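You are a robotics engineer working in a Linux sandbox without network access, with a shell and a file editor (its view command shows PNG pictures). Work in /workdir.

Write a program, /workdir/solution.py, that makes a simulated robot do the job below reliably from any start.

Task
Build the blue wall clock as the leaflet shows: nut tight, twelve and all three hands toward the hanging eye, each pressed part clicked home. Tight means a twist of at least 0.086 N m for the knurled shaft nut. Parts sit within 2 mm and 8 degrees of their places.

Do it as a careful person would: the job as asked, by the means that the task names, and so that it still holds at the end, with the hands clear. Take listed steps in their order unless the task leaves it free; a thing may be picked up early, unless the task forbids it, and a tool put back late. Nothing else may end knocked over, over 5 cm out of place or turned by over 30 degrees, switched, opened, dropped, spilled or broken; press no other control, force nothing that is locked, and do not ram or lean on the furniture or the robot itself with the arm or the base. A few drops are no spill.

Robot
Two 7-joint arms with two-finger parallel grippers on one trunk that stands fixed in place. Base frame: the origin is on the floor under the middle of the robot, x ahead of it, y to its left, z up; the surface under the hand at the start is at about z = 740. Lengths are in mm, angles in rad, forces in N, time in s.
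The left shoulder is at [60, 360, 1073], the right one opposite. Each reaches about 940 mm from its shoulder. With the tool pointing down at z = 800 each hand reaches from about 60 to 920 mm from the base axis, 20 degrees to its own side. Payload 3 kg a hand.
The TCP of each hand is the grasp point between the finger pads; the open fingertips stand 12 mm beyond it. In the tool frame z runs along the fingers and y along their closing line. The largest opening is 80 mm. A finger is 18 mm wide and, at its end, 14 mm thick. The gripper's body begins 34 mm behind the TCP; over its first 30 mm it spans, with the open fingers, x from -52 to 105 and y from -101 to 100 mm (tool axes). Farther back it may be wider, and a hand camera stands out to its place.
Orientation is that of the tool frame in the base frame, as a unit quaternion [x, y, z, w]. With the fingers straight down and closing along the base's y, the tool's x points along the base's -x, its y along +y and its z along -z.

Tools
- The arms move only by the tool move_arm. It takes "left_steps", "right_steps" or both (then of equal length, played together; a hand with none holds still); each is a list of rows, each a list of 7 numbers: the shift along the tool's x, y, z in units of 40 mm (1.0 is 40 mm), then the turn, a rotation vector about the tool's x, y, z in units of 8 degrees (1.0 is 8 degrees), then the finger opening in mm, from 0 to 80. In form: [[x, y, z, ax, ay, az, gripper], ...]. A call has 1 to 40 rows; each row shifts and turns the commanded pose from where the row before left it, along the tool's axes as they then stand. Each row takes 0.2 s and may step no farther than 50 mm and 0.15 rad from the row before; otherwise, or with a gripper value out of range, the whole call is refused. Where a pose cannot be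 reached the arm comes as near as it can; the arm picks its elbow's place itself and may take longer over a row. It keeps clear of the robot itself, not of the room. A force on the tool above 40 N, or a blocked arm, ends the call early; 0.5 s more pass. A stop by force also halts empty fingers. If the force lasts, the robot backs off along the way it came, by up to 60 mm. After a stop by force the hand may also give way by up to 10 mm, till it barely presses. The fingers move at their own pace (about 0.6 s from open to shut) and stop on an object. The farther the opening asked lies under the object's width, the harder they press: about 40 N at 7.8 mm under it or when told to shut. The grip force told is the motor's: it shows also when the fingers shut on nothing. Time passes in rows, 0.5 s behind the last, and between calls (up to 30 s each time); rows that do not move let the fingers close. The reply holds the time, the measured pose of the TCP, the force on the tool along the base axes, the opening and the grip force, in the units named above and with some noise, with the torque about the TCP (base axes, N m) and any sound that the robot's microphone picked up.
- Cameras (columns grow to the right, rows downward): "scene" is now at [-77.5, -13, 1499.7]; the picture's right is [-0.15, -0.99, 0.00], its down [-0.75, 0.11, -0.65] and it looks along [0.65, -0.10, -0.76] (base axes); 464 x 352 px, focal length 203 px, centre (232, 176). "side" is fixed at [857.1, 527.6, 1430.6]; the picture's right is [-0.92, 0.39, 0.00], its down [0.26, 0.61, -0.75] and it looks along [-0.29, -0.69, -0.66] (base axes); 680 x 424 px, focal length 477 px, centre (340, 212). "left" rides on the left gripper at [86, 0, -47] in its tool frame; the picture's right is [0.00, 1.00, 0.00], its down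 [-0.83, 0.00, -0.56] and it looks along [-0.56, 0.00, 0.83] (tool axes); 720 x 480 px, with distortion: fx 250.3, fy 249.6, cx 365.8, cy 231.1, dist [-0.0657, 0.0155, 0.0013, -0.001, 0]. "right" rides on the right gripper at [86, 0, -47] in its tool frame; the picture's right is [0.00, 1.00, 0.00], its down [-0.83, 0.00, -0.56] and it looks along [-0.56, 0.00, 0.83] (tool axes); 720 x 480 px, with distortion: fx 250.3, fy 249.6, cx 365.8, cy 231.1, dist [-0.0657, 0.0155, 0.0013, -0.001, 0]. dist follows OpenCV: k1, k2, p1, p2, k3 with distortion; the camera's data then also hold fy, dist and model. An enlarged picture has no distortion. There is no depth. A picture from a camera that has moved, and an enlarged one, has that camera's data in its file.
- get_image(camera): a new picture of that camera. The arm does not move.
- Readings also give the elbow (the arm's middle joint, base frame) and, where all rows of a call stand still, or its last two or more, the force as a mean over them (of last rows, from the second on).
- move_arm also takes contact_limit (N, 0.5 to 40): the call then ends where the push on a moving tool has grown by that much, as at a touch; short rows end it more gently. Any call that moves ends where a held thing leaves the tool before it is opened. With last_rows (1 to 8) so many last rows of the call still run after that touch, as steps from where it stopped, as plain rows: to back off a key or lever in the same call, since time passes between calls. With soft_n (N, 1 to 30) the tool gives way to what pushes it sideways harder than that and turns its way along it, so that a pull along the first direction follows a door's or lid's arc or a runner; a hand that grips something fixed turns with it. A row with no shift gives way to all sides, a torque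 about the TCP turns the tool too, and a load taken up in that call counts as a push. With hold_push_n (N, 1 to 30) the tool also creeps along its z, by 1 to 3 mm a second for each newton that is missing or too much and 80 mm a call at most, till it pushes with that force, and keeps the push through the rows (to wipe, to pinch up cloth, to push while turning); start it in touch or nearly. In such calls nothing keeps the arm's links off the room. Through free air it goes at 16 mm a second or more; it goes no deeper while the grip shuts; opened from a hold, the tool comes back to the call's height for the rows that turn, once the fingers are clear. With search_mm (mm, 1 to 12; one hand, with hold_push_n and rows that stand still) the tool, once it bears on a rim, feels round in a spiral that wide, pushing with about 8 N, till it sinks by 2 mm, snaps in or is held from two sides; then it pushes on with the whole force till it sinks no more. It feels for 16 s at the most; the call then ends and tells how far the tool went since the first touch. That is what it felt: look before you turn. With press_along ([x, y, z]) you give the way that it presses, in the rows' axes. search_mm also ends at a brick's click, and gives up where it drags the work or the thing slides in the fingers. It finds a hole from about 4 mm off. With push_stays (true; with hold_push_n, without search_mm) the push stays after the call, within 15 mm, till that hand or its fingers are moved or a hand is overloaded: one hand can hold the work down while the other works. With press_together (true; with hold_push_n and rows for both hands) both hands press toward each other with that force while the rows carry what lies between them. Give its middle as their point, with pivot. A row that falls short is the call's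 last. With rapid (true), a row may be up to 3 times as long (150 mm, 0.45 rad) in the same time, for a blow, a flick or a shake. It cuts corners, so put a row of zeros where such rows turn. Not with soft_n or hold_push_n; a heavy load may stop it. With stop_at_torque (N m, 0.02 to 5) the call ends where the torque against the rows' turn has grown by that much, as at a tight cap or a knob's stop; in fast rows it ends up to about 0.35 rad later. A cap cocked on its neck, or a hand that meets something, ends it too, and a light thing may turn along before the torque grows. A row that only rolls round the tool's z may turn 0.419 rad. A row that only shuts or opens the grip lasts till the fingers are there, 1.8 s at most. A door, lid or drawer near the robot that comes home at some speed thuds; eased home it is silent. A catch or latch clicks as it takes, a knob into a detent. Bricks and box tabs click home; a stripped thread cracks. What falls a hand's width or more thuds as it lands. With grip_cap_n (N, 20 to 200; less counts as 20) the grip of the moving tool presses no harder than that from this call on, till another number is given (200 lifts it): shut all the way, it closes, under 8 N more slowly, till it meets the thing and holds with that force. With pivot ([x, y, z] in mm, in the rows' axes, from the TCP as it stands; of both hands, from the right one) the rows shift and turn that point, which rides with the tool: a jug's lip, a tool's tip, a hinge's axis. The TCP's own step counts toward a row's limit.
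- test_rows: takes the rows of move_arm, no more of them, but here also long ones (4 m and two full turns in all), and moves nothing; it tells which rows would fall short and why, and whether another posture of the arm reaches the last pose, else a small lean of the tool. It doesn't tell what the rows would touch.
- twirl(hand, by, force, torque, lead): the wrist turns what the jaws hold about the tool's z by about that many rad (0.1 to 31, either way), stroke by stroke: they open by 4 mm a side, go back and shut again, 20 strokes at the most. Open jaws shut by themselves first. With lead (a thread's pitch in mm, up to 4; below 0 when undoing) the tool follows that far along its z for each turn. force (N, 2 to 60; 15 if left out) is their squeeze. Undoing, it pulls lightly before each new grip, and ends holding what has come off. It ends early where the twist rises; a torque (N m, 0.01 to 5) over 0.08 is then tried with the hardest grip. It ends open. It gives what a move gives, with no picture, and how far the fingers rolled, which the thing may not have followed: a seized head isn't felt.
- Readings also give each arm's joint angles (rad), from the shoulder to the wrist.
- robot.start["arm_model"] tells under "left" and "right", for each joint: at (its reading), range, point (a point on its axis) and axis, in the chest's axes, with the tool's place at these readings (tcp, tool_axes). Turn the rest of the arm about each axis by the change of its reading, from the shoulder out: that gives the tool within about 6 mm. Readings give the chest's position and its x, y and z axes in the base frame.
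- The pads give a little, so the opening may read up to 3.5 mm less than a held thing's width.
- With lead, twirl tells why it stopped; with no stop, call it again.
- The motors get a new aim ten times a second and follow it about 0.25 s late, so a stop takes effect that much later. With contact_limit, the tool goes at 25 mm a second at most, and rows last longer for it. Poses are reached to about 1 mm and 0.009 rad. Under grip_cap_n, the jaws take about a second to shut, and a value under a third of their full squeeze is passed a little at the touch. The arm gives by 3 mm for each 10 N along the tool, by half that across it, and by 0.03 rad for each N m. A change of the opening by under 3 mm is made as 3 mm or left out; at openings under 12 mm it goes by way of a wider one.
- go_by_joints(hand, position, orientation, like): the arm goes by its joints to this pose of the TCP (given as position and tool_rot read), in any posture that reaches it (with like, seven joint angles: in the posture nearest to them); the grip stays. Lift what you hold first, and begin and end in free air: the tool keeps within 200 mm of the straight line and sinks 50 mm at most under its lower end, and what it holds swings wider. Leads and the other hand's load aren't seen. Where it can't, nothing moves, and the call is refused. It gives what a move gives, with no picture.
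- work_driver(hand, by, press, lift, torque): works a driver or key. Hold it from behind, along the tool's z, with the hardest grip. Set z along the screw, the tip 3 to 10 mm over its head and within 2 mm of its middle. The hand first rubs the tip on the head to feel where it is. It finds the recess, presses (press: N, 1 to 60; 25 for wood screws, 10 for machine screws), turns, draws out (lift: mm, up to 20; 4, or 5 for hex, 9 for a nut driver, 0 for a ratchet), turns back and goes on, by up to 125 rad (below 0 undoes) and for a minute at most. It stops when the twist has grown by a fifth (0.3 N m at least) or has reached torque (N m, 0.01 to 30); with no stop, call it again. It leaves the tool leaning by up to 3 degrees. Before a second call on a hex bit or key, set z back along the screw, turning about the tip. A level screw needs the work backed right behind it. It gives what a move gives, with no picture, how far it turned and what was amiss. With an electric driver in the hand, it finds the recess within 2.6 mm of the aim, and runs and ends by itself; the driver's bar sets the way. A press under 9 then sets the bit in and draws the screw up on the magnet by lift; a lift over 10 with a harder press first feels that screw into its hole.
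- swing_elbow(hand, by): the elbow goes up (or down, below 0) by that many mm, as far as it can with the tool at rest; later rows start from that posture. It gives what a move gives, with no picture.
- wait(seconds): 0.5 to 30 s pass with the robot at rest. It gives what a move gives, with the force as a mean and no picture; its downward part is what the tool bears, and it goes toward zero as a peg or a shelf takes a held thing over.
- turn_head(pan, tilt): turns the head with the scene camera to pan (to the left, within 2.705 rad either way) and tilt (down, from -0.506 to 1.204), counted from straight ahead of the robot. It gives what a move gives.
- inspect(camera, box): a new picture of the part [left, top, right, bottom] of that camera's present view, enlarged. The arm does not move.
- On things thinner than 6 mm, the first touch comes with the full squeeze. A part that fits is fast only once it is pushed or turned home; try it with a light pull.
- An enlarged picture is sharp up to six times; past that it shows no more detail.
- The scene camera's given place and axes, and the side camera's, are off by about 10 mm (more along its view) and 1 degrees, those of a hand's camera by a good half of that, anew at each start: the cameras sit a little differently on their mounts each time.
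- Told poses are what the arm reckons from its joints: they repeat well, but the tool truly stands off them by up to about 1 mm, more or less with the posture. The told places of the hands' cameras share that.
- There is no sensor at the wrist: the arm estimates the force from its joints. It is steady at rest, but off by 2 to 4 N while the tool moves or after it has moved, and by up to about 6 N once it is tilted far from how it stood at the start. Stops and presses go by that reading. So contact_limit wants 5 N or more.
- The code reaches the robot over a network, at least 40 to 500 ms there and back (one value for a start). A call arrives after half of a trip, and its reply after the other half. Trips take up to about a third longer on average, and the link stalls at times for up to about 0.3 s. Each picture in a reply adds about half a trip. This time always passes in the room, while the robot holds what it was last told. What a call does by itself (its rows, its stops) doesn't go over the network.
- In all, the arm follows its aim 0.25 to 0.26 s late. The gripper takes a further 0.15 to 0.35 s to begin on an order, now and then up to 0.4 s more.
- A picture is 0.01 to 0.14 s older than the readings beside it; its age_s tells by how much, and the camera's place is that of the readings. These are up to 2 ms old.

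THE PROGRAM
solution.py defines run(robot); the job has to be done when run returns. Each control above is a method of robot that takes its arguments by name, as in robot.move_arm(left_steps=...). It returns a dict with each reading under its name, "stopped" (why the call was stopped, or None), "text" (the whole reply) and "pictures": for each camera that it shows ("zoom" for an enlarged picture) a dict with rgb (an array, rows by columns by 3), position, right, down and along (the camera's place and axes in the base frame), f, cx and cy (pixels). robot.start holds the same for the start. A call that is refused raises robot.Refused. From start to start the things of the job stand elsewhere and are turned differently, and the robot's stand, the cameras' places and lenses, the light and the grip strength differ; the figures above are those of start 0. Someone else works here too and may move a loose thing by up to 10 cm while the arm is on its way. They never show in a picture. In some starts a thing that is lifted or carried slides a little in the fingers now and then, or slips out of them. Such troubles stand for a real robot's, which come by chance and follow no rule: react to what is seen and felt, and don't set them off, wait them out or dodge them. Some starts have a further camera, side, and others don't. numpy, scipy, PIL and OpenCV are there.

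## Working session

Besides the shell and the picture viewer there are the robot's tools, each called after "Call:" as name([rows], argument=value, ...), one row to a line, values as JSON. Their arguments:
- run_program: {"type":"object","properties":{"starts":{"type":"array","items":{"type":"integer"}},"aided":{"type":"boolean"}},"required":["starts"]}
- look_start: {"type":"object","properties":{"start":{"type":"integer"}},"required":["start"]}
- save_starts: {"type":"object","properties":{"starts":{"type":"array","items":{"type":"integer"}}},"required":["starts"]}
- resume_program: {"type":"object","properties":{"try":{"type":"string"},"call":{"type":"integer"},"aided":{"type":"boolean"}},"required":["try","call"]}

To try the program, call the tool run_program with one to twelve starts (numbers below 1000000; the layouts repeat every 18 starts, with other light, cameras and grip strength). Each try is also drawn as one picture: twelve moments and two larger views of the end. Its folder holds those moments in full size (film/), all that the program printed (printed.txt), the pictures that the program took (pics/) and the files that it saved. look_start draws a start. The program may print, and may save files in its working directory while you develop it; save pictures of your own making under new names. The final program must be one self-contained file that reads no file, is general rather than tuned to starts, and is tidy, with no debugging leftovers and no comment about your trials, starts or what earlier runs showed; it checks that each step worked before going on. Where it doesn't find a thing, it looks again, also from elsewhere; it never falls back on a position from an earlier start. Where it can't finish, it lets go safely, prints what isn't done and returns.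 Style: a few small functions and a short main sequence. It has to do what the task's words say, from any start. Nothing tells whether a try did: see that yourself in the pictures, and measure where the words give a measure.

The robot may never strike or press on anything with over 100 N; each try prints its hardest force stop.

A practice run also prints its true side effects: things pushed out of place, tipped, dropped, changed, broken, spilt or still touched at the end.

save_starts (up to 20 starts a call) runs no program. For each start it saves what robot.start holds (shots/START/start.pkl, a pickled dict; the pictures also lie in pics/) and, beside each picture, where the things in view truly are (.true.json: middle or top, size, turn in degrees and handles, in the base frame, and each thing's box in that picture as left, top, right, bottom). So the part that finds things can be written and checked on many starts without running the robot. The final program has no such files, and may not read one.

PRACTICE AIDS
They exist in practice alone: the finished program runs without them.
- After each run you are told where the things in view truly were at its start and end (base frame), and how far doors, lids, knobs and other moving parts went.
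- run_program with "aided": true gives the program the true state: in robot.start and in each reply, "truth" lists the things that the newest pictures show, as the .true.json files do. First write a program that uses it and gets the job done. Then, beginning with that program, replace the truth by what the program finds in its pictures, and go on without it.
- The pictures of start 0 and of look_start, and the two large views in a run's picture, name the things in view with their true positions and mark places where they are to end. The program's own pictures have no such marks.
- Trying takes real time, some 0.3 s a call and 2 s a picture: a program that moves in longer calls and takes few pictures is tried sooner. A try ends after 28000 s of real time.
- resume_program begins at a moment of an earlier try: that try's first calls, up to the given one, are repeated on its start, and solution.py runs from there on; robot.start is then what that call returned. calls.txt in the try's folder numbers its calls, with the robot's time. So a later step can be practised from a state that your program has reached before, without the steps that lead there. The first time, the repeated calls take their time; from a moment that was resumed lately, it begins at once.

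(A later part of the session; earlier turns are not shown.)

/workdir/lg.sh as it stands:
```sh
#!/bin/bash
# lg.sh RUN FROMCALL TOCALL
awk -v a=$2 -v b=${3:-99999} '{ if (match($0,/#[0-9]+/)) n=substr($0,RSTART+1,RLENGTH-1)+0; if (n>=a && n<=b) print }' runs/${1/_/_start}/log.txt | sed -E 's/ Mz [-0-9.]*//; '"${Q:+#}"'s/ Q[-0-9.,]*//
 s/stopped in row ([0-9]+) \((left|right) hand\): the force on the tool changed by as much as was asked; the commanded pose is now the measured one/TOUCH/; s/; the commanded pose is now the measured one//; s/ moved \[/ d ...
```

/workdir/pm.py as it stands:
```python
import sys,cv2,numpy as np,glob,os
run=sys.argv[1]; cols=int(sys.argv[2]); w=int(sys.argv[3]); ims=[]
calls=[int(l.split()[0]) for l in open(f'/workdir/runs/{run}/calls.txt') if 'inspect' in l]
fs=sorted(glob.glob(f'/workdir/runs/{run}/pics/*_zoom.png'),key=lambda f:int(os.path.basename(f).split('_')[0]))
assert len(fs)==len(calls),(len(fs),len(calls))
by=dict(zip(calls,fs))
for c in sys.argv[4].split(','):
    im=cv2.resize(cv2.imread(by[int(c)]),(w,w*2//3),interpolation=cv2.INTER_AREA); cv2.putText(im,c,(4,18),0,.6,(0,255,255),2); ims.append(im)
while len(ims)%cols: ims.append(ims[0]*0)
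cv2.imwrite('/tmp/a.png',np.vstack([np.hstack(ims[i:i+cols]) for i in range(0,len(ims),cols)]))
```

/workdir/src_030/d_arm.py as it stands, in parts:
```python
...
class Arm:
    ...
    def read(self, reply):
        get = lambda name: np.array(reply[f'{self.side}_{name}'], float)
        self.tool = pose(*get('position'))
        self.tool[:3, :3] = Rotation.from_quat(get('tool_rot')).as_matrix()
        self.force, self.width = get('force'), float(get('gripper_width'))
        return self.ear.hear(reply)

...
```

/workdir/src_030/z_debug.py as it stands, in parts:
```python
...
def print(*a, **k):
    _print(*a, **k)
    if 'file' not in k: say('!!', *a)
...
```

```bash
cd /workdir; python3 pm.py 030_start713 3 520 657,661,679,695,718,738,761,763,664; W=150 ./lg.sh 030_713 780 2000 | grep -v "^  #" | cut -c1-150 | head -120
```

```text
see#781 see_clock dial [684.53 62.65 765.85 | -85.3] q0.77 d[0.04 -0.34 -0.05 | -0.2]
   tips after lower [0.54 -0.15 2.75 | 90.5]
   tips after press [1.03 1.74 0.15 | 90.4 -0.7 -0.7]
!! sweep hand: it has not clicked
==== #796 recover sweep hand clock [684.53 62.65 740.15 | -85.3]
see#802 see_clock dial [684.15 62.14 765.98 | -85.5] q0.76 d[0.48 -0.42 0.13 | -0.2]
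likely#804 sweep hand r130 [(0.33, 695, 60), (0.23, 720, 45)]
see#805 seek sweep hand [685.7 61.56 779.51 | 68.3 -0.2 10.9] q0.52 d[-2.18 9.99 19.51 | -1.7 -0.2 10.9]
see#806 seek sweep hand [735.4 43.79 735.85 | 104.7 82.6 42.6] q0.46 d[6.07 -13.31 -24.15 | 44.7 82.6 42.6]
likely#807 sweep hand r330 [(0.24, 697, 59), (0.16, 721, 45)]
see#808 seek sweep hand [685.63 61.56 779.65 | 68.2 0.2 11.1] q0.5 d[-1.95 12.28 19.65 | -1.8 0.2 11.1]
see#809 seek sweep hand [738.53 42.3 735.26 | 9.1 80.1 -52.1] q0.47 d[5.41 -16.15 -24.74 | -50.9 80.1 -52.1]
likely#811 sweep hand r130 []
likely#812 sweep hand r330 [(0.34, 701, 60), (0.24, 725, 47)]
see#813 seek sweep hand [687.15 62.03 778.41 | 63.6 -2.6 9.1] q0.5 d[-5.93 12.96 18.41 | 3.6 -2.6 9.1]
see#814 seek sweep hand [749.68 45.29 737.62 | 24.0 77.9 -35.5] q0.34 d[10.53 -22.03 -22.38 | -36.0 77.9 -35.5]
likely#816 sweep hand r130 []
likely#817 sweep hand r330 [(0.27, 690, 46)]
see#818 seek sweep hand [685.47 58.47 778.21 | 67.7 4.0 9.1] q0.48 d[9.4 8.6 18.21 | -2.3 4.0 9.1]
likely#820 sweep hand r130 []
likely#821 sweep hand r330 [(0.26, 702, 68)]
see#822 seek sweep hand [718.16 80.9 735.29 | 74.2 11.0 13.5] q0.48 d[16.88 -10.69 -24.71 | 4.2 11.0 13.5]
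likely#824 sweep hand r130 [(0.31, 692, 58), (0.24, 721, 46)]
see#825 seek sweep hand [684.33 61.76 782.8 | 64.0 0.6 9.8] q0.52 d[0.44 9.21 22.8 | -6.0 0.6 9.8]
see#826 seek sweep hand [725.55 42.23 758.96 | -13.0 -80.8 81.8] q0.43 d[-2.45 -4.84 -1.04 | -83.0 -80.8 81.8]
likely#827 sweep hand r330 [(0.15, 694, 57)]
see#828 seek sweep hand [685.33 61.23 779.99 | 64.1 1.0 10.2] q0.53 d[0.25 9.68 19.99 | -5.9 1.0 10.2]
likely#830 sweep hand r130 [(0.15, 687, 68)]
see#831 seek sweep hand [685.14 70.24 759.99 | 13.9 81.8 84.9] q0.37 d[-2.74 -0.98 -0.01 | 83.9 81.8 84.9]
likely#832 sweep hand r330 [(0.34, 702, 64), (0.22, 726, 49)]
see#833 seek sweep hand [686.74 62.43 780.07 | 69.2 -2.5 8.4] q0.52 d[-6.87 14.27 20.07 | -0.8 -2.5 8.4]
see#834 seek sweep hand [737.23 49.47 750.63 | 64.4 -1.3 -3.8] q0.33 d[5.77 -9.05 -9.37 | 4.4 -1.3 -3.8]
likely#836 sweep hand r130 []
likely#837 sweep hand r330 []
likely#839 sweep hand r130 []
likely#840 sweep hand r330 [(0.34, 697, 43)]
see#841 seek sweep hand [711.9 19.7 733.1 | 54.5 -4.3 20.9] q0.53 d[-17.44 -21.67 -26.9 | -15.5 -4.3 20.9]
see#843 sight_up sweep hand [686.32 63.44 775.92 | 64.8 0.0 -18.6] q0.45 d[2.49 -0.64 -3.97 | 0.9 -0.8 -28.8]
see#845 sight_up sweep hand [683.64 61.62 784.65 | 69.6 -1.9 2.8] q0.54 d[-2.78 -1.22 8.79 | 3.9 -3.4 21.4]
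see#847 see_clock dial [683.83 62.52 765.93 | -85.5] q0.72 d[-0.41 -0.29 -0.05 | 0.0]
==== #847 grab sweep hand clock [683.83 62.52 740.23 | -85.5]
see#849 sight_up sweep hand [683.8 62.01 783.2 | 66.0] q0.48 d[0.21 -0.28 -1.4 | -3.7]
see#851 sight_up sweep hand [684.99 61.05 782.22 | 65.6] q0.48 d[-0.39 -1.48 -0.98 | -0.4]
   tips after lower [0.74 -0.32 -1.23 | 61.4]
   grabbed [683.93 61.52 783.29 | 65.7] cost 128 left
hand#858 sweep hand [0.38 -0.21 -10.21 | 89.8] q0.15 was [0.38 -0.21 -10.21 | 89.8] free [-1.2   0.08 10.51]
==== #859 insert sweep hand clock [683.83 62.52 740.23 | -85.5]
see#861 see_clock dial [683.97 61.99 766.49 | -85.5] q0.73 d[0.54 0.1 0.56 | 0.0]
hand#862 sweep hand [0.38 -0.21 -10.21 | 89.8] q0.12 was [0.38 -0.21 -10.21 | 89.8] free [-0.19  0.03  9.75]
   off after settle [0.38 0.1 5.5 | -0.1]
   off after stay [-1.07 3.54 -0.3 | -0.9]
see#866 see_clock dial [687.08 63.76 766.25 | -85.3] q0.68 d[-1.36 3.23 -0.25 | 0.3]
   off after press [0.83 1.75 0.04 | 0.7 -0.9 0.9]
==== #879 fasten sweep hand clock [687.08 63.76 740.55 | -85.3]
==== #879 height_in_seat sweep hand clock [687.08 63.76 740.55 | -85.3]
see#880 see_clock dial [688.46 63.06 765.69 | -85.1] q0.75 d[0.8 1.32 -0.56 | 0.2]
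see#881 height_in_seat sweep hand [688.4 63.05 783.09 | -80.8] q0.5 d[0.0 -0.06 -0.49 | 4.3]
   check z 0.71
==== #881 push sweep hand clock [688.46 63.06 739.99 | -85.1]
see#883 see_clock dial [689.04 63.09 765.79 | -85.1] q0.77 d[0.02 0.57 0.11 | -0.0]
   tips after lower [0.15 0.43 3.61 | 89.7]
   tips after press [0.08 0.93 -1.29 | 89.7 -0.8 -0.6]
==== #899 push sweep hand clock [689.04 63.09 740.09 | -85.1]
see#901 see_clock dial [689.09 63.17 765.71 | -85.1] q0.77 d[-0.08 0.06 -0.08 | 0.0]
   tips after lower [0.17 -0.13 0.29 | 90.1]
   tips after press [0.13 1.63 -1.21 | 90.0 -1.0 -0.6]
!! sweep hand: it has not clicked
==== #919 recover sweep hand clock [689.09 63.17 740.01 | -85.1]
==== #923 fasten sweep hand clock [689.09 63.17 740.01 | -85.1]
==== #923 height_in_seat sweep hand clock [689.09 63.17 740.01 | -85.1]
see#924 see_clock dial [689.27 63.76 765.98 | -85.1] q0.76 d[-0.57 0.24 0.28 | 0.0]
see#925 height_in_seat sweep hand [688.39 63.48 785.34 | -88.9] q0.5 d[0.21 -0.91 1.46 | -3.8]
   check z 2.66
==== #925 push sweep hand clock [689.27 63.76 740.28 | -85.1]
see#927 see_clock dial [689.11 63.43 765.71 | -85.1] q0.78 d[0.32 -0.19 -0.28 | -0.0]
   tips after lower [-0.5 0.83 3.79 | 89.9]
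   tips after press [-0.59 1.77 0.79 | 89.9 -1.0 -0.7]
==== #945 push sweep hand clock [689.11 63.43 740.01 | -85.1]
see#947 see_clock dial [689.68 64.32 766.12 | -85.0] q0.75 d[-0.84 0.64 0.41 | 0.1]
   tips after lower [0.56 0.14 0.58 | 89.8]
   tips after press [0.76 2.58 -1.62 | 90.2 -1.0 -0.6]
!! sweep hand: it has not clicked
==== #965 recover sweep hand clock [689.68 64.32 740.42 | -85.0]
==== #969 fasten sweep hand clock [689.68 64.32 740.42 | -85.0]
==== #969 height_in_seat sweep hand clock [689.68 64.32 740.42 | -85.0]
see#970 see_clock dial [690.05 64.07 765.87 | -85.0] q0.76 d[0.28 0.34 -0.25 | 0.0]
see#971 height_in_seat sweep hand [689.21 63.74 785.55 | -88.9] q0.52 d[0.25 -0.87 1.78 | -3.8]
   check z 2.98
==== #971 push sweep hand clock [690.05 64.07 740.17 | -85.0]
see#973 see_clock dial [690.09 63.26 765.39 | -85.0] q0.78 d[0.82 -0.02 -0.49 | -0.0]
   tips after lower [0.56 0.59 3.72 | 89.6]
   tips after press [1.26 1.87 2.12 | 89.6 -1.2 -0.7]
==== #989 push sweep hand clock [690.09 63.26 739.69 | -85.0]
see#991 see_clock dial [690.79 64.0 765.95 | -85.0] q0.77 d[-0.68 0.76 0.56 | -0.0]
   tips after lower [0.46 0.37 1.45 | 89.6]
   tips after press [0.51 2.02 1.56 | 89.6 -1.1 -0.7]
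!! sweep hand: it has not clicked
==== #1007 recover sweep hand clock [690.79 64.0 740.25 | -85.0]
see#1013 see_clock dial [691.1 63.67 765.81 | -85.0] q0.77 d[0.36 0.28 -0.13 | -0.0]
likely#1015 sweep hand r130 [(0.45, 702, 61), (0.29, 658, 61), (0.29, 685, 61)]
see#1016 seek sweep hand [692.4 62.99 778.8 | 90.6 -0.7 4.8] q0.84 d[1.25 9.81 18.8 | 0.6 -0.7 4.8]
see#1018 sight_up sweep hand [690.94 63.06 782.03 | 92.6 -3.7 -9.2] q0.86 d[0.12 1.72 3.09 | 2.2 -2.9 -14.0]
see#1020 sight_up sweep hand [691.06 63.79 782.63 | 92.2 1.2 -9.6] q0.95 d[0.76 -0.24 0.53 | 0.4 4.9 -0.5]
see#1022 see_clock dial [691.27 63.86 766.13 | -85.0] q0.78 d[-0.17 0.19 0.32 | 0.0]
==== #1022 grab sweep hand clock [691.27 63.86 740.43 | -85.0]
see#1024 sight_up sweep hand [690.97 63.71 780.97 | 91.8 1.1 -9.3] q0.86 d[0.64 0.22 -1.13 | 0.0]
see#1026 sight_up sweep hand [690.76 62.84 782.55 | 91.9 1.1 -9.3] q0.92 d[-0.88 -0.02 1.59 | 0.1]
   tips after lower [2.35 -0.59 -2.08 | -92.8 9.0 1.0]
   grabbed [691.15 62.87 783.03 | 91.8 1.1 -9.3] cost 319 left
hand#1032 sweep hand [-0.34 -0.08 -10.3 | -88.1 -0.1 1.4] q0.77 was [-0.63 -1.29 -9.87 | -89.6] free [ 0.17 -0.08 10.41]
==== #1033 insert sweep hand clock [691.27 63.86 740.43 | -85.0]
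see#1035 see_clock dial [691.51 61.85 766.2 | -85.0] q0.68 d[2.02 0.06 0.07 | 0.0]
hand#1036 sweep hand [0.16 -0.04 -10.71 | -88.1 -0.5 1.3] q0.79 was [-0.34 -0.08 -10.3 | -88.1 -0.1 1.4] free [-0.38 -0.04 10.86]
   off after settle [-0.54 0.6 4.79 | -0.3]
   off after stay [-7.88 2.77 -0.01 | -0.3]
see#1042 see_clock dial [689.57 65.02 765.78 | -90.8] q0.19 d[-3.32 -1.66 -0.42 | -5.8]
   off after press [-7.71 3.02 -1.31 | -0.3]
==== #1051 fasten sweep hand clock [691.51 61.86 740.49 | -85.0]
==== #1051 height_in_seat sweep hand clock [691.51 61.86 740.49 | -85.0]
see#1052 see_clock dial [689.9 65.0 765.74 | -90.6] q0.16 d[-3.27 -1.34 -0.46 | -5.6]
```

View /tmp/a.png

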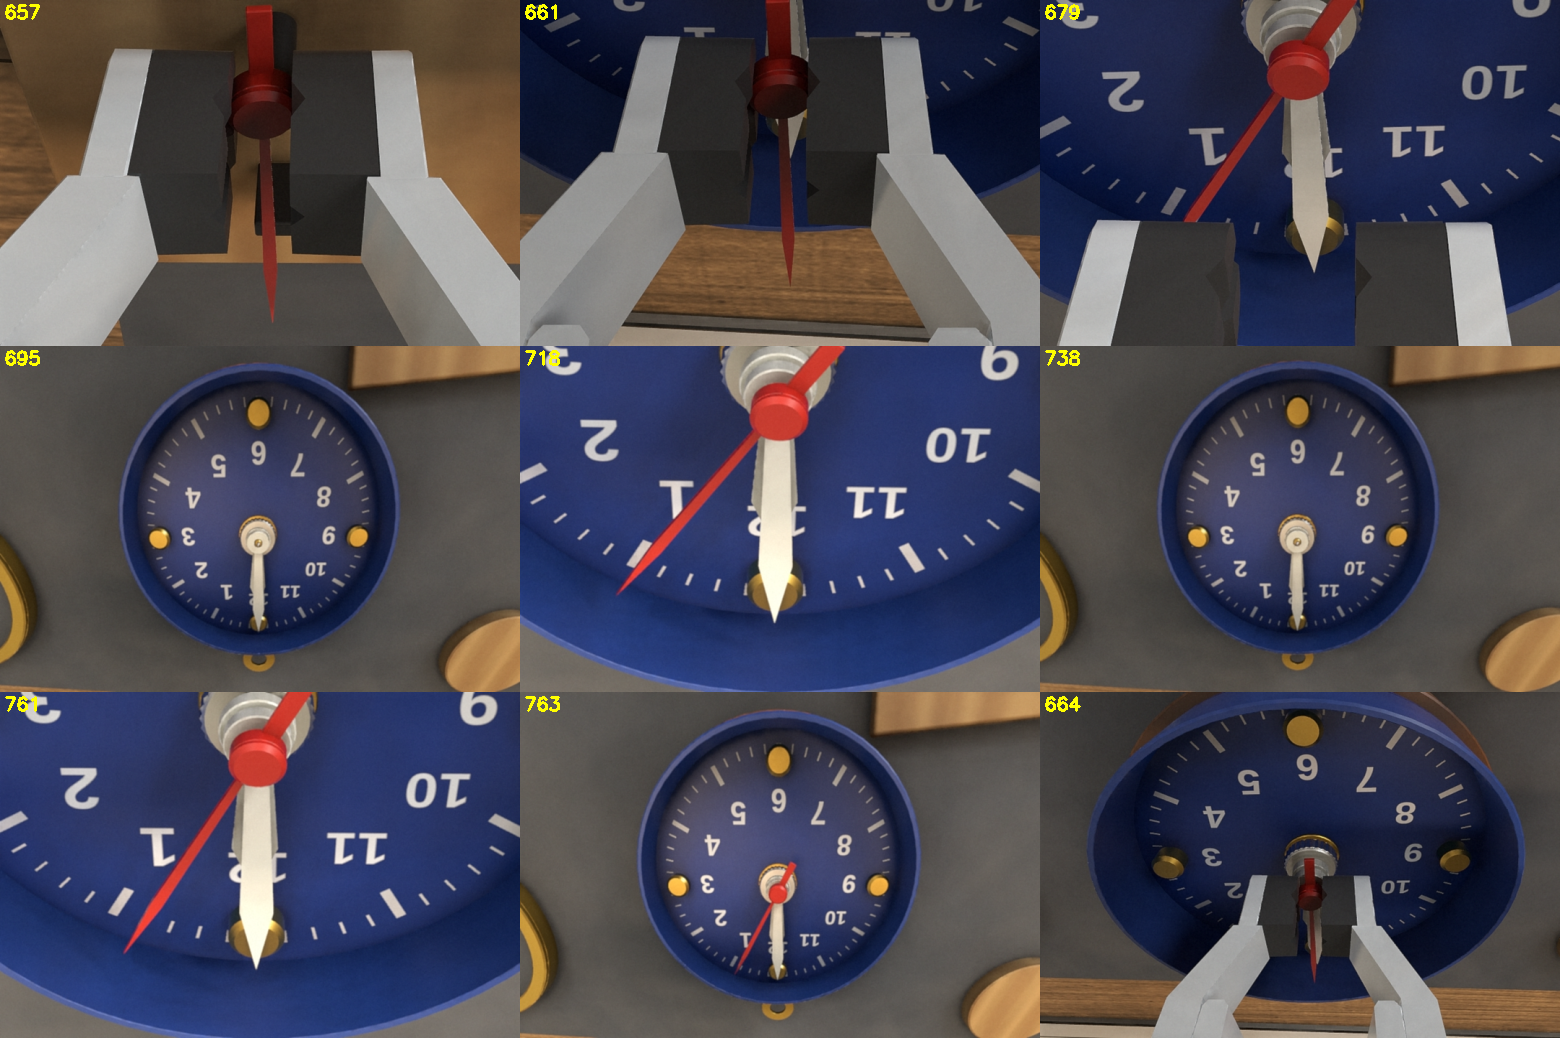

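```bash
cd /workdir; ls runs | sed 's/_start.*//' | sort | uniq -c | tail -12; cat > t47.py <<'E'
import re,glob,sys
for f in sorted(glob.glob('runs/02[4-9]*/log.txt')+glob.glob('runs/03*/log.txt')):
    t=open(f).read()
    for name in sys.argv[1:]:
        i=t.find('insert '+name)
        if i<0: continue
        j=t.find('fasten '+name,i)
        s=t[i:j]
        h=re.findall(r'hand#\d+ '+name+r' \[([^\]]*)\] q([0-9.]+)',s)
        st=re.findall(r'off after stay \[([^\]]*)\]',s)
        pr=re.findall(r'off after press \[([^\]]*)\]',s)
        snapF=[re.search(r' F (\S+ \S+ \S+)',l).group(1)+(' search' if 'search_' in l else '') for l in s.split('\n') if 'snap' in l and ' F ' in l]
        tz=[re.search(r'\[(\S+) (\S+) (\S+)',l).group(3) for l in s.split('\n') if 'search_' in l]
        went=re.findall(r'first touch: (\[[^\]]*\])',s)
        k=t.find('build_in bezel',i)
        print(f[5:18],'hand',h[0][0] if h else None,'| tz',tz[:1],went[:1],'| snap',snapF[:1],'| pushes',t[i:k].count('push '+name))
E
python3 t47.py "sweep hand" | cut -c1-200
```

```text
     12 019
     12 020
      6 021
     12 022
     12 023
     12 024
     12 025
     12 026
     12 027
     12 028
     12 029
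     12 030
024_start198/ hand 0.24 0.32 -9.05 | -88.5 -0.3 2.7 | tz ['798.80'] ['[-2.3, -0.4, 0.0]'] | snap [] | pushes 0
024_start199/ hand 0.64 -0.09 -10.69 | -90.8 -0.2 0.0 | tz ['793.10'] ['[2.1, -2.9, 0.0]'] | snap ['-0.8 1.9 13.7'] | pushes 0
024_start204/ hand None | tz [] [] | snap [] | pushes 0
024_start209/ hand 0.36 -0.03 -10.60 | -91.1 0.1 -0.1 | tz ['791.60'] ['[-2.8, 0.8, -1.3]'] | snap ['2.5 -2.3 10.7'] | pushes 0
024_start210/ hand -0.33 0.04 -9.66 | -90.1 0.1 -0.9 | tz ['793.30'] ['[-0.6, 0.2, -1.3]'] | snap ['-2.2 -0.7 2.4 search'] | pushes 0
024_start211/ hand -0.12 -0.00 -10.47 | -90.1 -0.7 0.4 | tz ['794.90'] ['[2.7, 1.7, 0.0]'] | snap ['-3.1 -5.0 13.5'] | pushes 0
024_start213/ hand 0.47 -0.03 -11.40 | 89.0 -0.3 -2.0 | tz ['793.70'] ['[-0.9, -0.3, -1.7]'] | snap ['1.4 0.6 2.3 search'] | pushes 0
024_start214/ hand None | tz [] [] | snap [] | pushes 0
024_start215/ hand -0.37 -0.03 -10.33 | -88.9 0.8 0.1 | tz ['791.50'] ['[-0.4, 1.1, -0.9]'] | snap ['-1.1 -0.8 -1.5 search'] | pushes 0
025_start300/ hand -0.04 -0.07 -10.99 | -89.7 -0.7 0.0 | tz ['795.10'] ['[1.3, 0.8, 0.0]'] | snap ['-2.5 -1.4 15.9'] | pushes 0
025_start301/ hand -0.11 0.06 -11.10 | -89.7 0.9 -0.7 | tz ['793.60'] ['[-0.6, 0.2, -1.5]'] | snap ['-0.3 -1.4 0.5 search'] | pushes 0
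025_start302/ hand -1.19 0.07 -9.94 | -89.4 1.0 -0.2 | tz ['794.40'] ['[2.8, 0.2, -0.5]'] | snap ['-4.1 1.2 9.6'] | pushes 0
025_start303/ hand -0.83 0.12 -10.13 | -89.4 1.0 -0.1 | tz ['794.70'] ['[-3.6, 2.9, -0.9]'] | snap ['1.5 -1.4 -0.1 search'] | pushes 0
025_start304/ hand 1.46 0.02 -12.45 | 89.4 -0.7 -3.3 | tz ['792.80'] ['[-0.3, 0.1, -0.7]'] | snap ['0.6 1.3 1.8 search'] | pushes 0
025_start305/ hand 0.42 0.66 -10.59 | -89.9 -0.0 0.1 | tz ['792.80'] ['[-1.5, 0.1, -0.5]'] | snap ['-0.9 -0.5 21.7'] | pushes 0
025_start306/ hand 0.92 0.17 -10.79 | -89.8 -0.3 0.3 | tz ['794.20'] ['[-0.3, 0.7, -0.2]'] | snap ['0.3 -2.1 14.4'] | pushes 0
025_start307/ hand -0.69 -0.55 -10.17 | -90.0 0.1 -0.2 | tz ['792.70'] ['[-0.6, -0.4, -1.3]'] | snap ['2.2 0.1 3.0 search'] | pushes 0
025_start308/ hand 1.77 -0.09 -11.33 | 89.8 -0.1 -3.1 | tz ['796.20'] ['[-2.3, 1.2, 0.1]'] | snap ['2.0 -0.7 9.4'] | pushes 0
025_start309/ hand -0.35 0.04 -12.01 | -89.9 0.7 0.0 | tz ['795.60'] ['[0.0, -0.4, -0.7]'] | snap ['-1.0 -0.2 2.2 search'] | pushes 0
025_start310/ hand -0.43 -0.03 -11.34 | -89.9 -0.4 0.2 | tz ['794.00'] ['[-3.2, 3.4, -1.0]'] | snap ['-1.1 -1.5 0.8 search'] | pushes 0
025_start311/ hand 0.39 0.04 -10.79 | -89.4 0.8 0.6 | tz ['792.40'] ['[-0.3, 0.2, -0.9]'] | snap ['-0.6 0.1 0.1 search'] | pushes 0
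026_start403/ hand -0.35 -0.03 -11.67 | -90.1 -0.4 -0.7 | tz ['793.90'] ['[-0.1, -0.3, -0.8]'] | snap ['-1.2 -0.7 2.0 search'] | pushes 0
026_start407/ hand 4.78 0.10 -14.46 | -89.6 -0.1 1.6 | tz ['785.50'] ['[-3.5, -6.9, -10.0]'] | snap [] | pushes 0
026_start408/ hand -1.30 -0.12 -10.20 | -91.5 0.3 4.0 | tz ['795.00'] ['[-0.7, 0.4, -1.5]'] | snap ['-0.7 1.9 1.7 search'] | pushes 0
026_start409/ hand 0.08 -0.02 -11.83 | -89.9 -0.4 0.8 | tz ['793.70'] ['[0.1, 0.0, -0.3]'] | snap ['0.9 1.1 1.8 search'] | pushes 0
026_start410/ hand 0.01 -0.01 -10.17 | -90.3 0.1 0.1 | tz ['793.10'] ['[-3.5, -1.5, -0.8]'] | snap ['1.2 -0.8 -2.8 search'] | pushes 0
026_start411/ hand None | tz [] [] | snap [] | pushes 0
026_start412/ hand -0.86 -0.06 -9.43 | -88.4 -0.3 0.2 | tz ['793.60'] ['[0.0, -0.1, -0.7]'] | snap ['-1.8 -0.4 1.7 search'] | pushes 0
027_start504/ hand -0.30 0.02 -10.60 | -90.0 1.8 -0.2 | tz ['791.70'] ['[0.2, 0.3, -1.6]'] | snap ['1.7 -4.0 12.7'] | pushes 0
027_start505/ hand 1.37 -0.10 -10.75 | -90.2 -1.3 0.9 | tz ['791.60'] ['[0.4, -0.3, -0.9]'] | snap ['0.7 -0.4 1.6 search'] | pushes 0
027_start507/ hand -0.00 0.02 -10.34 | -89.5 0.2 -0.1 | tz ['793.40'] ['[-0.4, -0.4, -0.9]'] | snap ['-1.4 1.1 -0.2 search'] | pushes 0
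027_start508/ hand -0.27 0.04 -11.48 | -89.4 0.1 0.1 | tz ['793.60'] ['[-0.4, -0.2, -0.9]'] | snap ['-0.4 0.8 -1.0 search'] | pushes 0
027_start509/ hand None | tz [] [] | snap [] | pushes 0
027_start511/ hand 0.30 -0.07 -10.81 | -90.6 -0.8 0.5 | tz ['793.70'] ['[-4.7, 1.4, 0.3]'] | snap ['0.1 -2.0 10.6'] | pushes 0
027_start512/ hand -1.04 -0.06 -9.31 | -90.4 -0.8 -0.0 | tz ['792.50'] ['[1.4, 3.4, -0.2]'] | snap [] | pushes 1
027_start513/ hand -0.36 0.00 -10.64 | -89.8 0.2 -0.3 | tz ['792.80'] ['[-0.7, 1.5, -0.1]'] | snap ['-2.3 -4.8 12.5'] | pushes 0
027_start515/ hand 0.13 -0.06 -10.57 | -89.5 -0.3 0.1 | tz ['793.10'] ['[2.1, -3.7, 0.0]'] | snap ['0.3 2.0 13.2'] | pushes 0
028_start609/ hand -0.15 -0.02 -10.07 | -90.7 -0.8 0.0 | tz ['792.50'] ['[0.0, -0.3, -1.2]'] | snap ['-0.4 0.3 1.8 search'] | pushes 0
028_start612/ hand 0.42 -0.02 -10.60 | -89.4 -0.2 -0.5 | tz ['792.60'] ['[-0.2, -0.1, -0.8]'] | snap ['-1.2 2.7 0.0 search'] | pushes 0
028_start615/ hand 0.02 0.00 -10.46 | -89.7 -0.1 0.5 | tz ['792.90'] ['[-0.2, 2.2, -1.0]'] | snap ['-2.1 -1.7 -0.5 search'] | pushes 0
030_start712/ hand 0.56 -0.00 -10.68 | -89.8 -0.6 -0.0 | tz ['793.20'] ['[-1.0, 3.5, -0.4]'] | snap ['-1.1 -2.0 16.5'] | pushes 0
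030_start713/ hand 0.78 -0.24 -8.87 | -90.1 -0.9 5.0 | tz ['791.80'] ['[-2.0, 2.0, 0.0]'] | snap [] | pushes 12
030_start714/ hand 0.49 -0.08 -11.36 | -90.2 -0.9 -0.3 | tz ['793.20'] ['[-1.0, -0.4, -0.9]'] | snap ['-1.5 -0.8 -2.3 search'] | pushes 0
030_start715/ hand 0.60 -0.01 -10.00 | -89.7 0.5 -0.4 | tz ['791.90'] ['[-1.6, -0.4, -1.5]'] | snap [] | pushes 1
030_start716/ hand -0.46 0.01 -9.75 | -90.0 -0.9 0.6 | tz ['793.20'] ['[-1.0, 1.7, -0.4]'] | snap ['-1.3 -0.4 4.1'] | pushes 0
030_start717/ hand 0.71 0.03 -11.13 | -88.8 0.2 0.6 | tz ['793.60'] ['[-2.1, 4.4, 0.0]'] | snap ['-2.6 -3.1 15.8'] | pushes 0
030_start718/ hand 1.34 0.07 -11.56 | 90.3 0.7 -2.9 | tz ['791.20'] ['[-6.6, -2.5, -2.8]'] | snap [] | pushes 0
030_start719/ hand 0.00 -0.10 -10.60 | -89.6 -0.2 1.0 | tz ['793.50'] ['[0.7, 2.6, 0.0]'] | snap ['-2.5 -2.8 13.0'] | pushes 0
030_start720/ hand 1.67 -0.08 -11.60 | -90.5 -0.8 0.1 | tz ['793.20'] ['[-1.1, 4.2, -0.1]'] | snap ['-0.6 -3.0 13.5'] | pushes 0
030_start721/ hand -0.63 -0.06 -10.55 | -90.1 -1.0 -0.4 | tz ['792.30'] ['[-0.2, -0.3, -0.7]'] | snap ['0.1 1.4 -1.1 search'] | pushes 0
030_start730/ hand -0.39 -0.02 -10.21 | -90.0 -0.5 0.0 | tz ['792.40'] ['[-0.7, 0.2, -1.4]'] | snap ['-2.3 -1.7 -2.5 search'] | pushes 0
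030_start731/ hand -0.35 0.12 -10.19 | -89.8 -0.3 -0.4 | tz ['793.70'] ['[0.8, 2.2, -0.4]'] | snap ['-4.3 -0.7 15.9'] | pushes 0
```

```bash
cd /workdir; cat src/e_bench.py
```

```text
# ---------------------------------------------------------------- looking

SURE = 0.45
SURVEY = 'case', 'dial', 'battery', 'rubber', 'brass', 'nut', 'movement', 'long', 'sweep', 'short', 'stud', 'bezel'
SIDESTEPS = (0, 0), (-130, 0), (0, 220), (0, -220), (100, 0)
LOOKOUTS = (560, 40), (520, -220), (600, 300)


def see(arm, part, guess, within, turn=5.0, variants=(pose(),), depth=0.0, side=2.0):
    """Looks for a part so many mm and degrees around a guess: its pose, how sure that is, and the sight."""
    sight = arm.view(arm.look(carry(guess, part.outline), within + 5)), part.edges
    step = 2.0 if part.size > 25 and within > 4 else 1.0
    yaws = around(min(turn, part.period / 2), math.degrees(2 * step / part.size))
    turns = [variant @ pose(yaw=yaw) for variant in variants for yaw in yaws]
    m, agree = locate([sight], guess, (within, within, depth), part.slack(side), turns, step, part.patience())
    return unrolled(m) if part.rolls else m, agree, sight


def spot(arm, part, guess, within, turn=5.0):
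    """Looks for a loose part, whose height may be in doubt."""
    eye = (arm.tool @ arm.mount)[:3, 3]
    pitch = min(12, (eye[2] - guess[2, 3]) * (2.0 if part.size > 25 else 1.0) / part.size)
    m, agree, sight = see(arm, part, guess, within, turn, part.variants(guess, eye, part.doubt, pitch))
    if part.vague:
        m, agree = locate([sight], m, (0, 0, 0), part.slack(), [pose(yaw=yaw) for yaw in around(part.period / 2, 1.5)])
    return m, agree, sight


def see_in_hand(arm, part):
    """Finds anew how a part lies in the fingers, in which it may have turned, slid or swung."""
    view = View(arm.look(carry(arm.tool @ arm.grasp, part.outline), 8), np.eye(4), arm.mount, arm.width)
    small = part.size < 20
    slack = 0.1 if small else 1.5, 2, 1.5, part.size / 25, part.size / 25, 2 if part.period else 0
    grasp, agree = fit([(view, part.edges)], arm.grasp, slack, 1.5)
    if part.tight:
        turned = [fit([(view, part.edges)], arm.grasp @ pose(yaw=turn), slack, 1.5) for turn in around(12, 4)]
        grasp, agree = max((grasp, agree), *turned, key=lambda pair: pair[1] - angle_between(pair[0], grasp) / 150)
    if agree < SURE + 0.2:
        hinge = pose(*arm.grasp[:3, 3] * small)
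        swings = [inv(arm.grasp) @ hinge @ pose(pitch=swing, roll=sag) @ inv(hinge) @ arm.grasp
                  for swing in around(15, 3 if part.size < 60 else 1.5) for sag in around(3 * (part.size > 60), 1.5)]
        swings += [pose(yaw=turn) for turn in around(24, 3) if turn and part.swivels]
        start, within = (arm.grasp, (0, 1, 5)) if small else (pose(z=5) @ arm.grasp, (4, 1, 10))
        slid, better = locate([(view, part.edges)], start, within, slack, swings)
        if better > max(SURE, agree) + 0.15:
            grasp, agree = slid, better
    if agree > SURE - 0.1:
        arm.grasp = grasp


def overlook(arm, part, m, yaw):
    """Brings the camera over a part at a pose, the tool at this yaw."""
    points = carry(m, part.outline)
    centre = (points.min(0) + points.max(0)) / 2
    radius = norm(points - centre, axis=1).max()
    height = max(centre[2] + 55 + 0.75 * radius, TABLE + 70)
    arm.travel(arm.near(tool_down((*centre[:2], height), yaw) @ pose(x=0.3 * radius - 62)))


def reconcile(part, sights, poses):
    """The pose that fits two sights best, each of which has given a pose of its own."""
    point = meet([view.eye for view, _ in sights], [m[:3, 3] for m in poses])
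    starts = [poses[1]] + [pose(*point - m[:3, 3]) @ m for m in poses]
    found = [fit(sights, start, part.slack(), 1) for start in starts]
    if part.doubt:
        lies = part.variants(starts[1], sights[0][0].eye, 0, 1)
        found.append(locate(sights, starts[1], (1, 1, 2), part.slack(), lies, patience=part.patience()))
    return max(found, key=lambda pair: pair[1])[0]


def sight_up(arm, part, guess, tool):
    """Finds a part exactly, looking from above and then from just over a pose of the tool."""
    straight = lambda m: m if lean_of(m) > 6 else level(m)
    overlook(arm, part, guess, yaw_of(tool))
    first, agree, above = spot(arm, part, guess, 8)
    if agree > SURE:
        turn = wrap(yaw_of(first) - yaw_of(guess)) * bool(part.period)
        near = pose(*first[:3, 3], np.clip(turn, -25, 25)) @ pose(*-guess[:3, 3]) @ tool
        arm.travel(raised(near, 24 + part.doubt / 4), arm.tool[2, 3])
        second, agree, beside = see(arm, part, first, 1, 0, part.variants(first, above[0].eye, 3 + part.doubt / 3, 1.5))
        if agree > SURE - 0.15:
            m = reconcile(part, [above, beside], [first, second])
            return straight(unrolled(m) if part.rolls else m)
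    raise Missing('it is not where it was')


def seek(arm, part, near, free=lambda m: True):
    """Looks for a part from one lookout after another, first near a point; free tells where it can be."""
    best, strictness = (0, None, None), 0.2 * bool(part.patience())
    within, turn = 14 if part.size > 60 else 6, 12 if part.vague or part.patches[1:] else 180
    possible = lambda m: free(m) and min(arm.span(m), arm.other.span(m)) < REACH + 0.7 * part.size
    nearness = lambda m, point, scale: 1 / (1 + (norm(m[:3, 3] - point) / scale) ** 2)
    for lookout in (*near[:2] + SIDESTEPS, *LOOKOUTS):
        centre = np.r_[lookout, near[2]]
        arm.travel(arm.near(tool_down((*centre[:2], TABLE + 270), 0) @ pose(pitch=15), 640))
        for radius in (130, 330):
            view = arm.view(arm.look([centre], radius))
            found = [(score * (nearness(m, centre, 400) + 2 * nearness(m, near, 20)), m)
                     for score, m in likely_poses(view, part, centre, radius) if possible(m)]
            for _, guess in sorted(found, key=lambda pair: -pair[0])[:4]:
                m, agree, _ = spot(arm, part, guess, within, turn)
                if agree > best[0] and possible(m):
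                    best = agree, m, view
                if best[0] > SURE + 0.15 + max(0, strictness):
                    part.view = best[2]
                    return best[1]
                strictness -= 0.02
    if best[0] < SURE:
        raise Stuck(f'the {part.name} is not to be seen')
    part.view = best[2]
    return best[1]


def in_the_way(tool, obstacles, width, opening):
    """How many of the obstacles the fingers meet that come down at a pose and close to a width."""
    x, y, z = carry(inv(tool), obstacles).T
    outer = opening / 2 + 16 + (-6 - z).clip(0) * 0.8
    return ((abs(x) < 10.5) & (abs(y) >= width / 2) & (abs(y) < outer) & (z < TIP - 1.5)).sum()


def screened(part, tool, obstacles):
    """Whether something stands between a small part and the camera of a hand that is just over it."""
    x, y, z = ((obstacles - part.pose[:3, 3]) @ tool[:3, :3]).T
    return part.size < 60 and ((abs(y) < 6) & (x > 2) & (-z > 0.8 * x)).any()


def examine(arm, part, obstacles):
    """Looks at a fallen part from its side, which tells how it leans and which way up it lies."""
    sides = [tool_down((*part.pose[:2, 3], TABLE + 42), yaw_of(part.pose) + turn) @ pose(x=30)
             for turn in range(0, 360, 45)]
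    cost = lambda m: arm.effort(m) + HINDERED * screened(part, m, obstacles) + 200 * abs(m[:3, 0] @ part.pose[:3, 1])
    for tool in sorted(sides, key=cost)[:3]:
        with contextlib.suppress(Missing):
            if cost(tool) < OUT_OF_REACH and part.doubt:
                part.pose, part.doubt = sight_up(arm, part, part.pose, tool), 0


def clutter(part, tool, grip):
    """How mottled the picture is where the fingers come down and close."""
    ways = np.outer((-1, 1), np.arange(grip.width / 2 + 3, grip.opening / 2 + 16, 2)).flat
    points = carry(tool, list(itertools.product(around(10, 2), ways, [grip.pose[2, 3]])))
    logs = np.log(part.view.sample(part.view.pixels(points)[None])[0] + 6)
    return (logs - 0.7 * logs[:, 1:2]).std(0).sum()


# ---------------------------------------------------------------- the bench

SHIFTS = sorted(itertools.product(range(-120, 31, 10), range(-120, 121, 10)), key=norm)

# An arm takes a part, which lies at first, with a grip; the placer's tool ends at last.
Plan = collections.namedtuple('Plan', 'cost arm grip first placer last', defaults=(None, None))


def cost_of(choice):
    return choice[0]


def best_plan(takings, part, frame):
    """The easiest way to take a part to its seat in a clock at this pose."""
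    def onward(plan):
        placer, grip = plan.arm, plan.grip
        while grip.then:
            placer, grip = placer.other, grip.then
        ends = [m @ grip.pose for m in part.ways_in(frame)] if grip.fits else [placer.stand_by()]
        last = min(ends, key=placer.effort)
        return plan._replace(cost=plan.cost + placer.effort(last), placer=placer, last=last)

    return min(map(onward, takings), key=cost_of)


class Bench:
    """The arms, the parts, and the clock as far as it is built."""

    def __init__(self, robot):
        self.ear = Ear()
        self.arms = [Arm(robot, 'left', self.ear), Arm(robot, 'right', self.ear)]
        self.arms[1].other, self.arms[0].other = self.arms
        self.parts = kit()
        self.case, self.movement, _, self.rubber, self.dial, _, self.nut, *_, self.bezel = self.parts
        self.case.inside = True
        self.built = [self.case]
        self.above = None       # the working arm's last sight of the clock from above

    def use(self, arm):
        """One arm works at a time; the other waits aside."""
        if arm is not self.arm:
            self.arm.park()
            self.above = None
        self.arm = arm
        return arm

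    def loose(self):
        return [part for part in self.parts if not part.inside]

    def others(self, part):
        for other in self.built[1:]:
            other.pose = self.seat(other)
        return [other for other in self.parts if other is not part]

    def mark(self):
        """The part that the clock is found by."""
        return self.dial if self.dial.inside else self.movement if self.movement.home else self.case

    def seat(self, part):
        return self.case.pose @ part.seat

    def survey(self):
        for arm in self.arms[::-1]:
            if not any(arm.calibrate() for _ in range(3)):
                raise Stuck(f'the {arm.side} camera does not show its fingers')
        self.arms[1].park()
        near, known = (620, 60), []
        for part in sorted(self.parts, key=lambda part: SURVEY.index(part.name.split()[0])):
            free = lambda m: all(other.distance(m[:2, 3]) > 6 for other in known)
            part.pose = part.source = seek(self.arm, part, np.r_[near, TABLE + part.rest], free)
            part.stand = pose(*part.pose[:2, 3], TABLE + 19, yaw_of(part.pose)) if part.rest > 12 else None
            near = part.pose[:2, 3]
            known.append(part)

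    def find_again(self, part):
        """Seeks a part that has been moved or has fallen, be it into the clock."""
        part.doubt, part.astray, self.arm.opening = 22, True, 80.0
        if part.size < 60 and self.case.distance(part.pose[:2, 3]) < 30:
            self.find_clock(-yaw_of(self.case.pose))
        alike = [other for other in self.others(part) if max(part.size, other.size) < 60 and other is not self.movement
                 and (not other.inside or other.edges is part.edges or other.tight)]
        taken = [carry(self.case.pose, (0, EYE, 0))[:2], *(other.middle(other.pose) for other in alike)]
        if part.size < 20:
            taken += [*carry(self.bezel.pose, self.bezel.outline)[:, :2], *(other.pose[:2, 3] for other in alike)]
        part.pose = seek(self.arm, part, np.r_[part.pose[:2, 3], TABLE + 20],
                         lambda m: norm(taken - part.middle(m), axis=1).min() > 6)
        if part.flips or not part.period:
            examine(self.arm, part, self.obstacles(part))

    def see_clock(self, within, turn=5.0, turned=0.0, earlier=None):
        """Finds the clock anew from where the camera is, with the help of an earlier sight; returns its own."""
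        mark = self.mark()
        m, agree, sight = see(self.arm, mark, self.seat(mark) @ pose(yaw=turned), within, turn)
        if agree > SURE - 0.1:
            self.case.pose = (fit([earlier, sight], m, mark.slack(), 1)[0] if earlier else m) @ inv(mark.seat)
            return sight

    def find_clock(self, yaw):
        """Looks down on the clock, the tool at this yaw to it, and seeks it if it has been moved."""
        mark = self.mark()
        for _ in range(3):
            overlook(self.arm, mark, self.seat(mark), yaw_of(self.case.pose) + yaw)
            self.above = self.see_clock(8)
            if self.above:
                return
            self.case.pose = seek(self.arm, mark, self.seat(mark)[:3, 3]) @ inv(mark.seat)
        raise Stuck('the clock is not to be seen')

    def obstacles(self, part):
        """Points on the other parts, on the posts that parts stand on, and on the boards around a part astray."""
        things = [(other.pose, other.outline) for other in self.others(part)]
        things += [(other.stand, circle(6, 0, n=8, at=(0, y))) for other in self.parts if other.stand is not None
                   for y in {0, 0.7 * other.size * other.tight}]
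        if part is not self.movement:
            things.append((self.movement.pose, line((0, 0, 17), (0, 0, 38))))
        if part.size < 60:
            things += [(self.case.pose, circle(62.1, FACE + 20 if self.dial.inside else 23, n=130)),
                       (self.case.pose, circle(67.9, 23, n=130))]
        if part.astray:
            wood = wood_near(part.view, part.pose[:3, 3], TABLE + 9)
            things.append((pose(), wood[norm(wood[:, :2] - self.case.pose[:2, 3], axis=1) > 80]))
        return np.vstack([carry(m, points[:, :3]) for m, points in things])

    def takings(self, part):
        """For each arm and grip, the easiest way to take a part."""
        obstacles = self.obstacles(part)

        def taking(arm, grip, first):
            tool = part.grip_at(first, grip)
            faults = min(1, in_the_way(tool, obstacles, grip.width, grip.opening)) + part.failures_at(tool) / 2
            slant = slant_of(first @ grip.pose)
            cost = arm.effort(tool) + grip.cost + 8 * (arm is not self.arm) + 20 * slant + OUT_OF_REACH * (slant > 75)
            if part.astray:
                skew = abs(tool[:3, 1] @ first[:3, 2])
                faults += sum(map(int, (screened(part, tool, obstacles), skew > 0.3, slant_of(tool) > 15)))
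                cost += 250 * clutter(part, tool, grip) + 200 * skew
            return Plan(cost + HINDERED * faults, arm, grip, first)

        return [min((taking(arm, grip, part.pose @ twin) for twin in part.twins), key=cost_of)
                for arm, grip in itertools.product(self.arms, part.fit_grips())]

    def hemmed_in(self, part):
        return all(plan.cost > HINDERED for plan in self.takings(part))

    def has_room(self, part, m):
        """Whether a part could lie at a pose, clear of the clock, the loose parts, and the boards and stands."""
        points = carry(m, part.outline)[:, :2]
        things = [(other.pose, other.margin) for other in [self.case, *self.loose()] if other is not part]
        things += [(other.stand, other.margin) for other in self.parts if other.stand is not None]
        return all(norm(points - at[:2, 3], axis=1).min() > margin + 8 for at, margin in things)

    def free_place(self, part):
        """Where the part in the fingers can be laid down for either arm, near where the movement or the bezel lay."""
        def option(near, shift, yaw):
            m = tool_down((0, 0, 0), yaw) @ self.arm.grasp
            m = pose(*near.source[:2, 3] + shift - part.middle(m), TABLE - carry(m, part.outline)[:, 2].min()) @ m
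            return self.arm.effort(m @ inv(self.arm.grasp)) + norm(shift) + 9 * max(0, self.arm.other.span(m) - 740), m

        places = itertools.product((self.movement, self.bezel), SHIFTS[::2], range(0, 360, 45))
        for cost, m in sorted(itertools.starmap(option, places), key=cost_of):
            if cost < OUT_OF_REACH and self.has_room(part, m):
                return m
        raise Stuck(f'there is no room to lay the {part.name} down')
```

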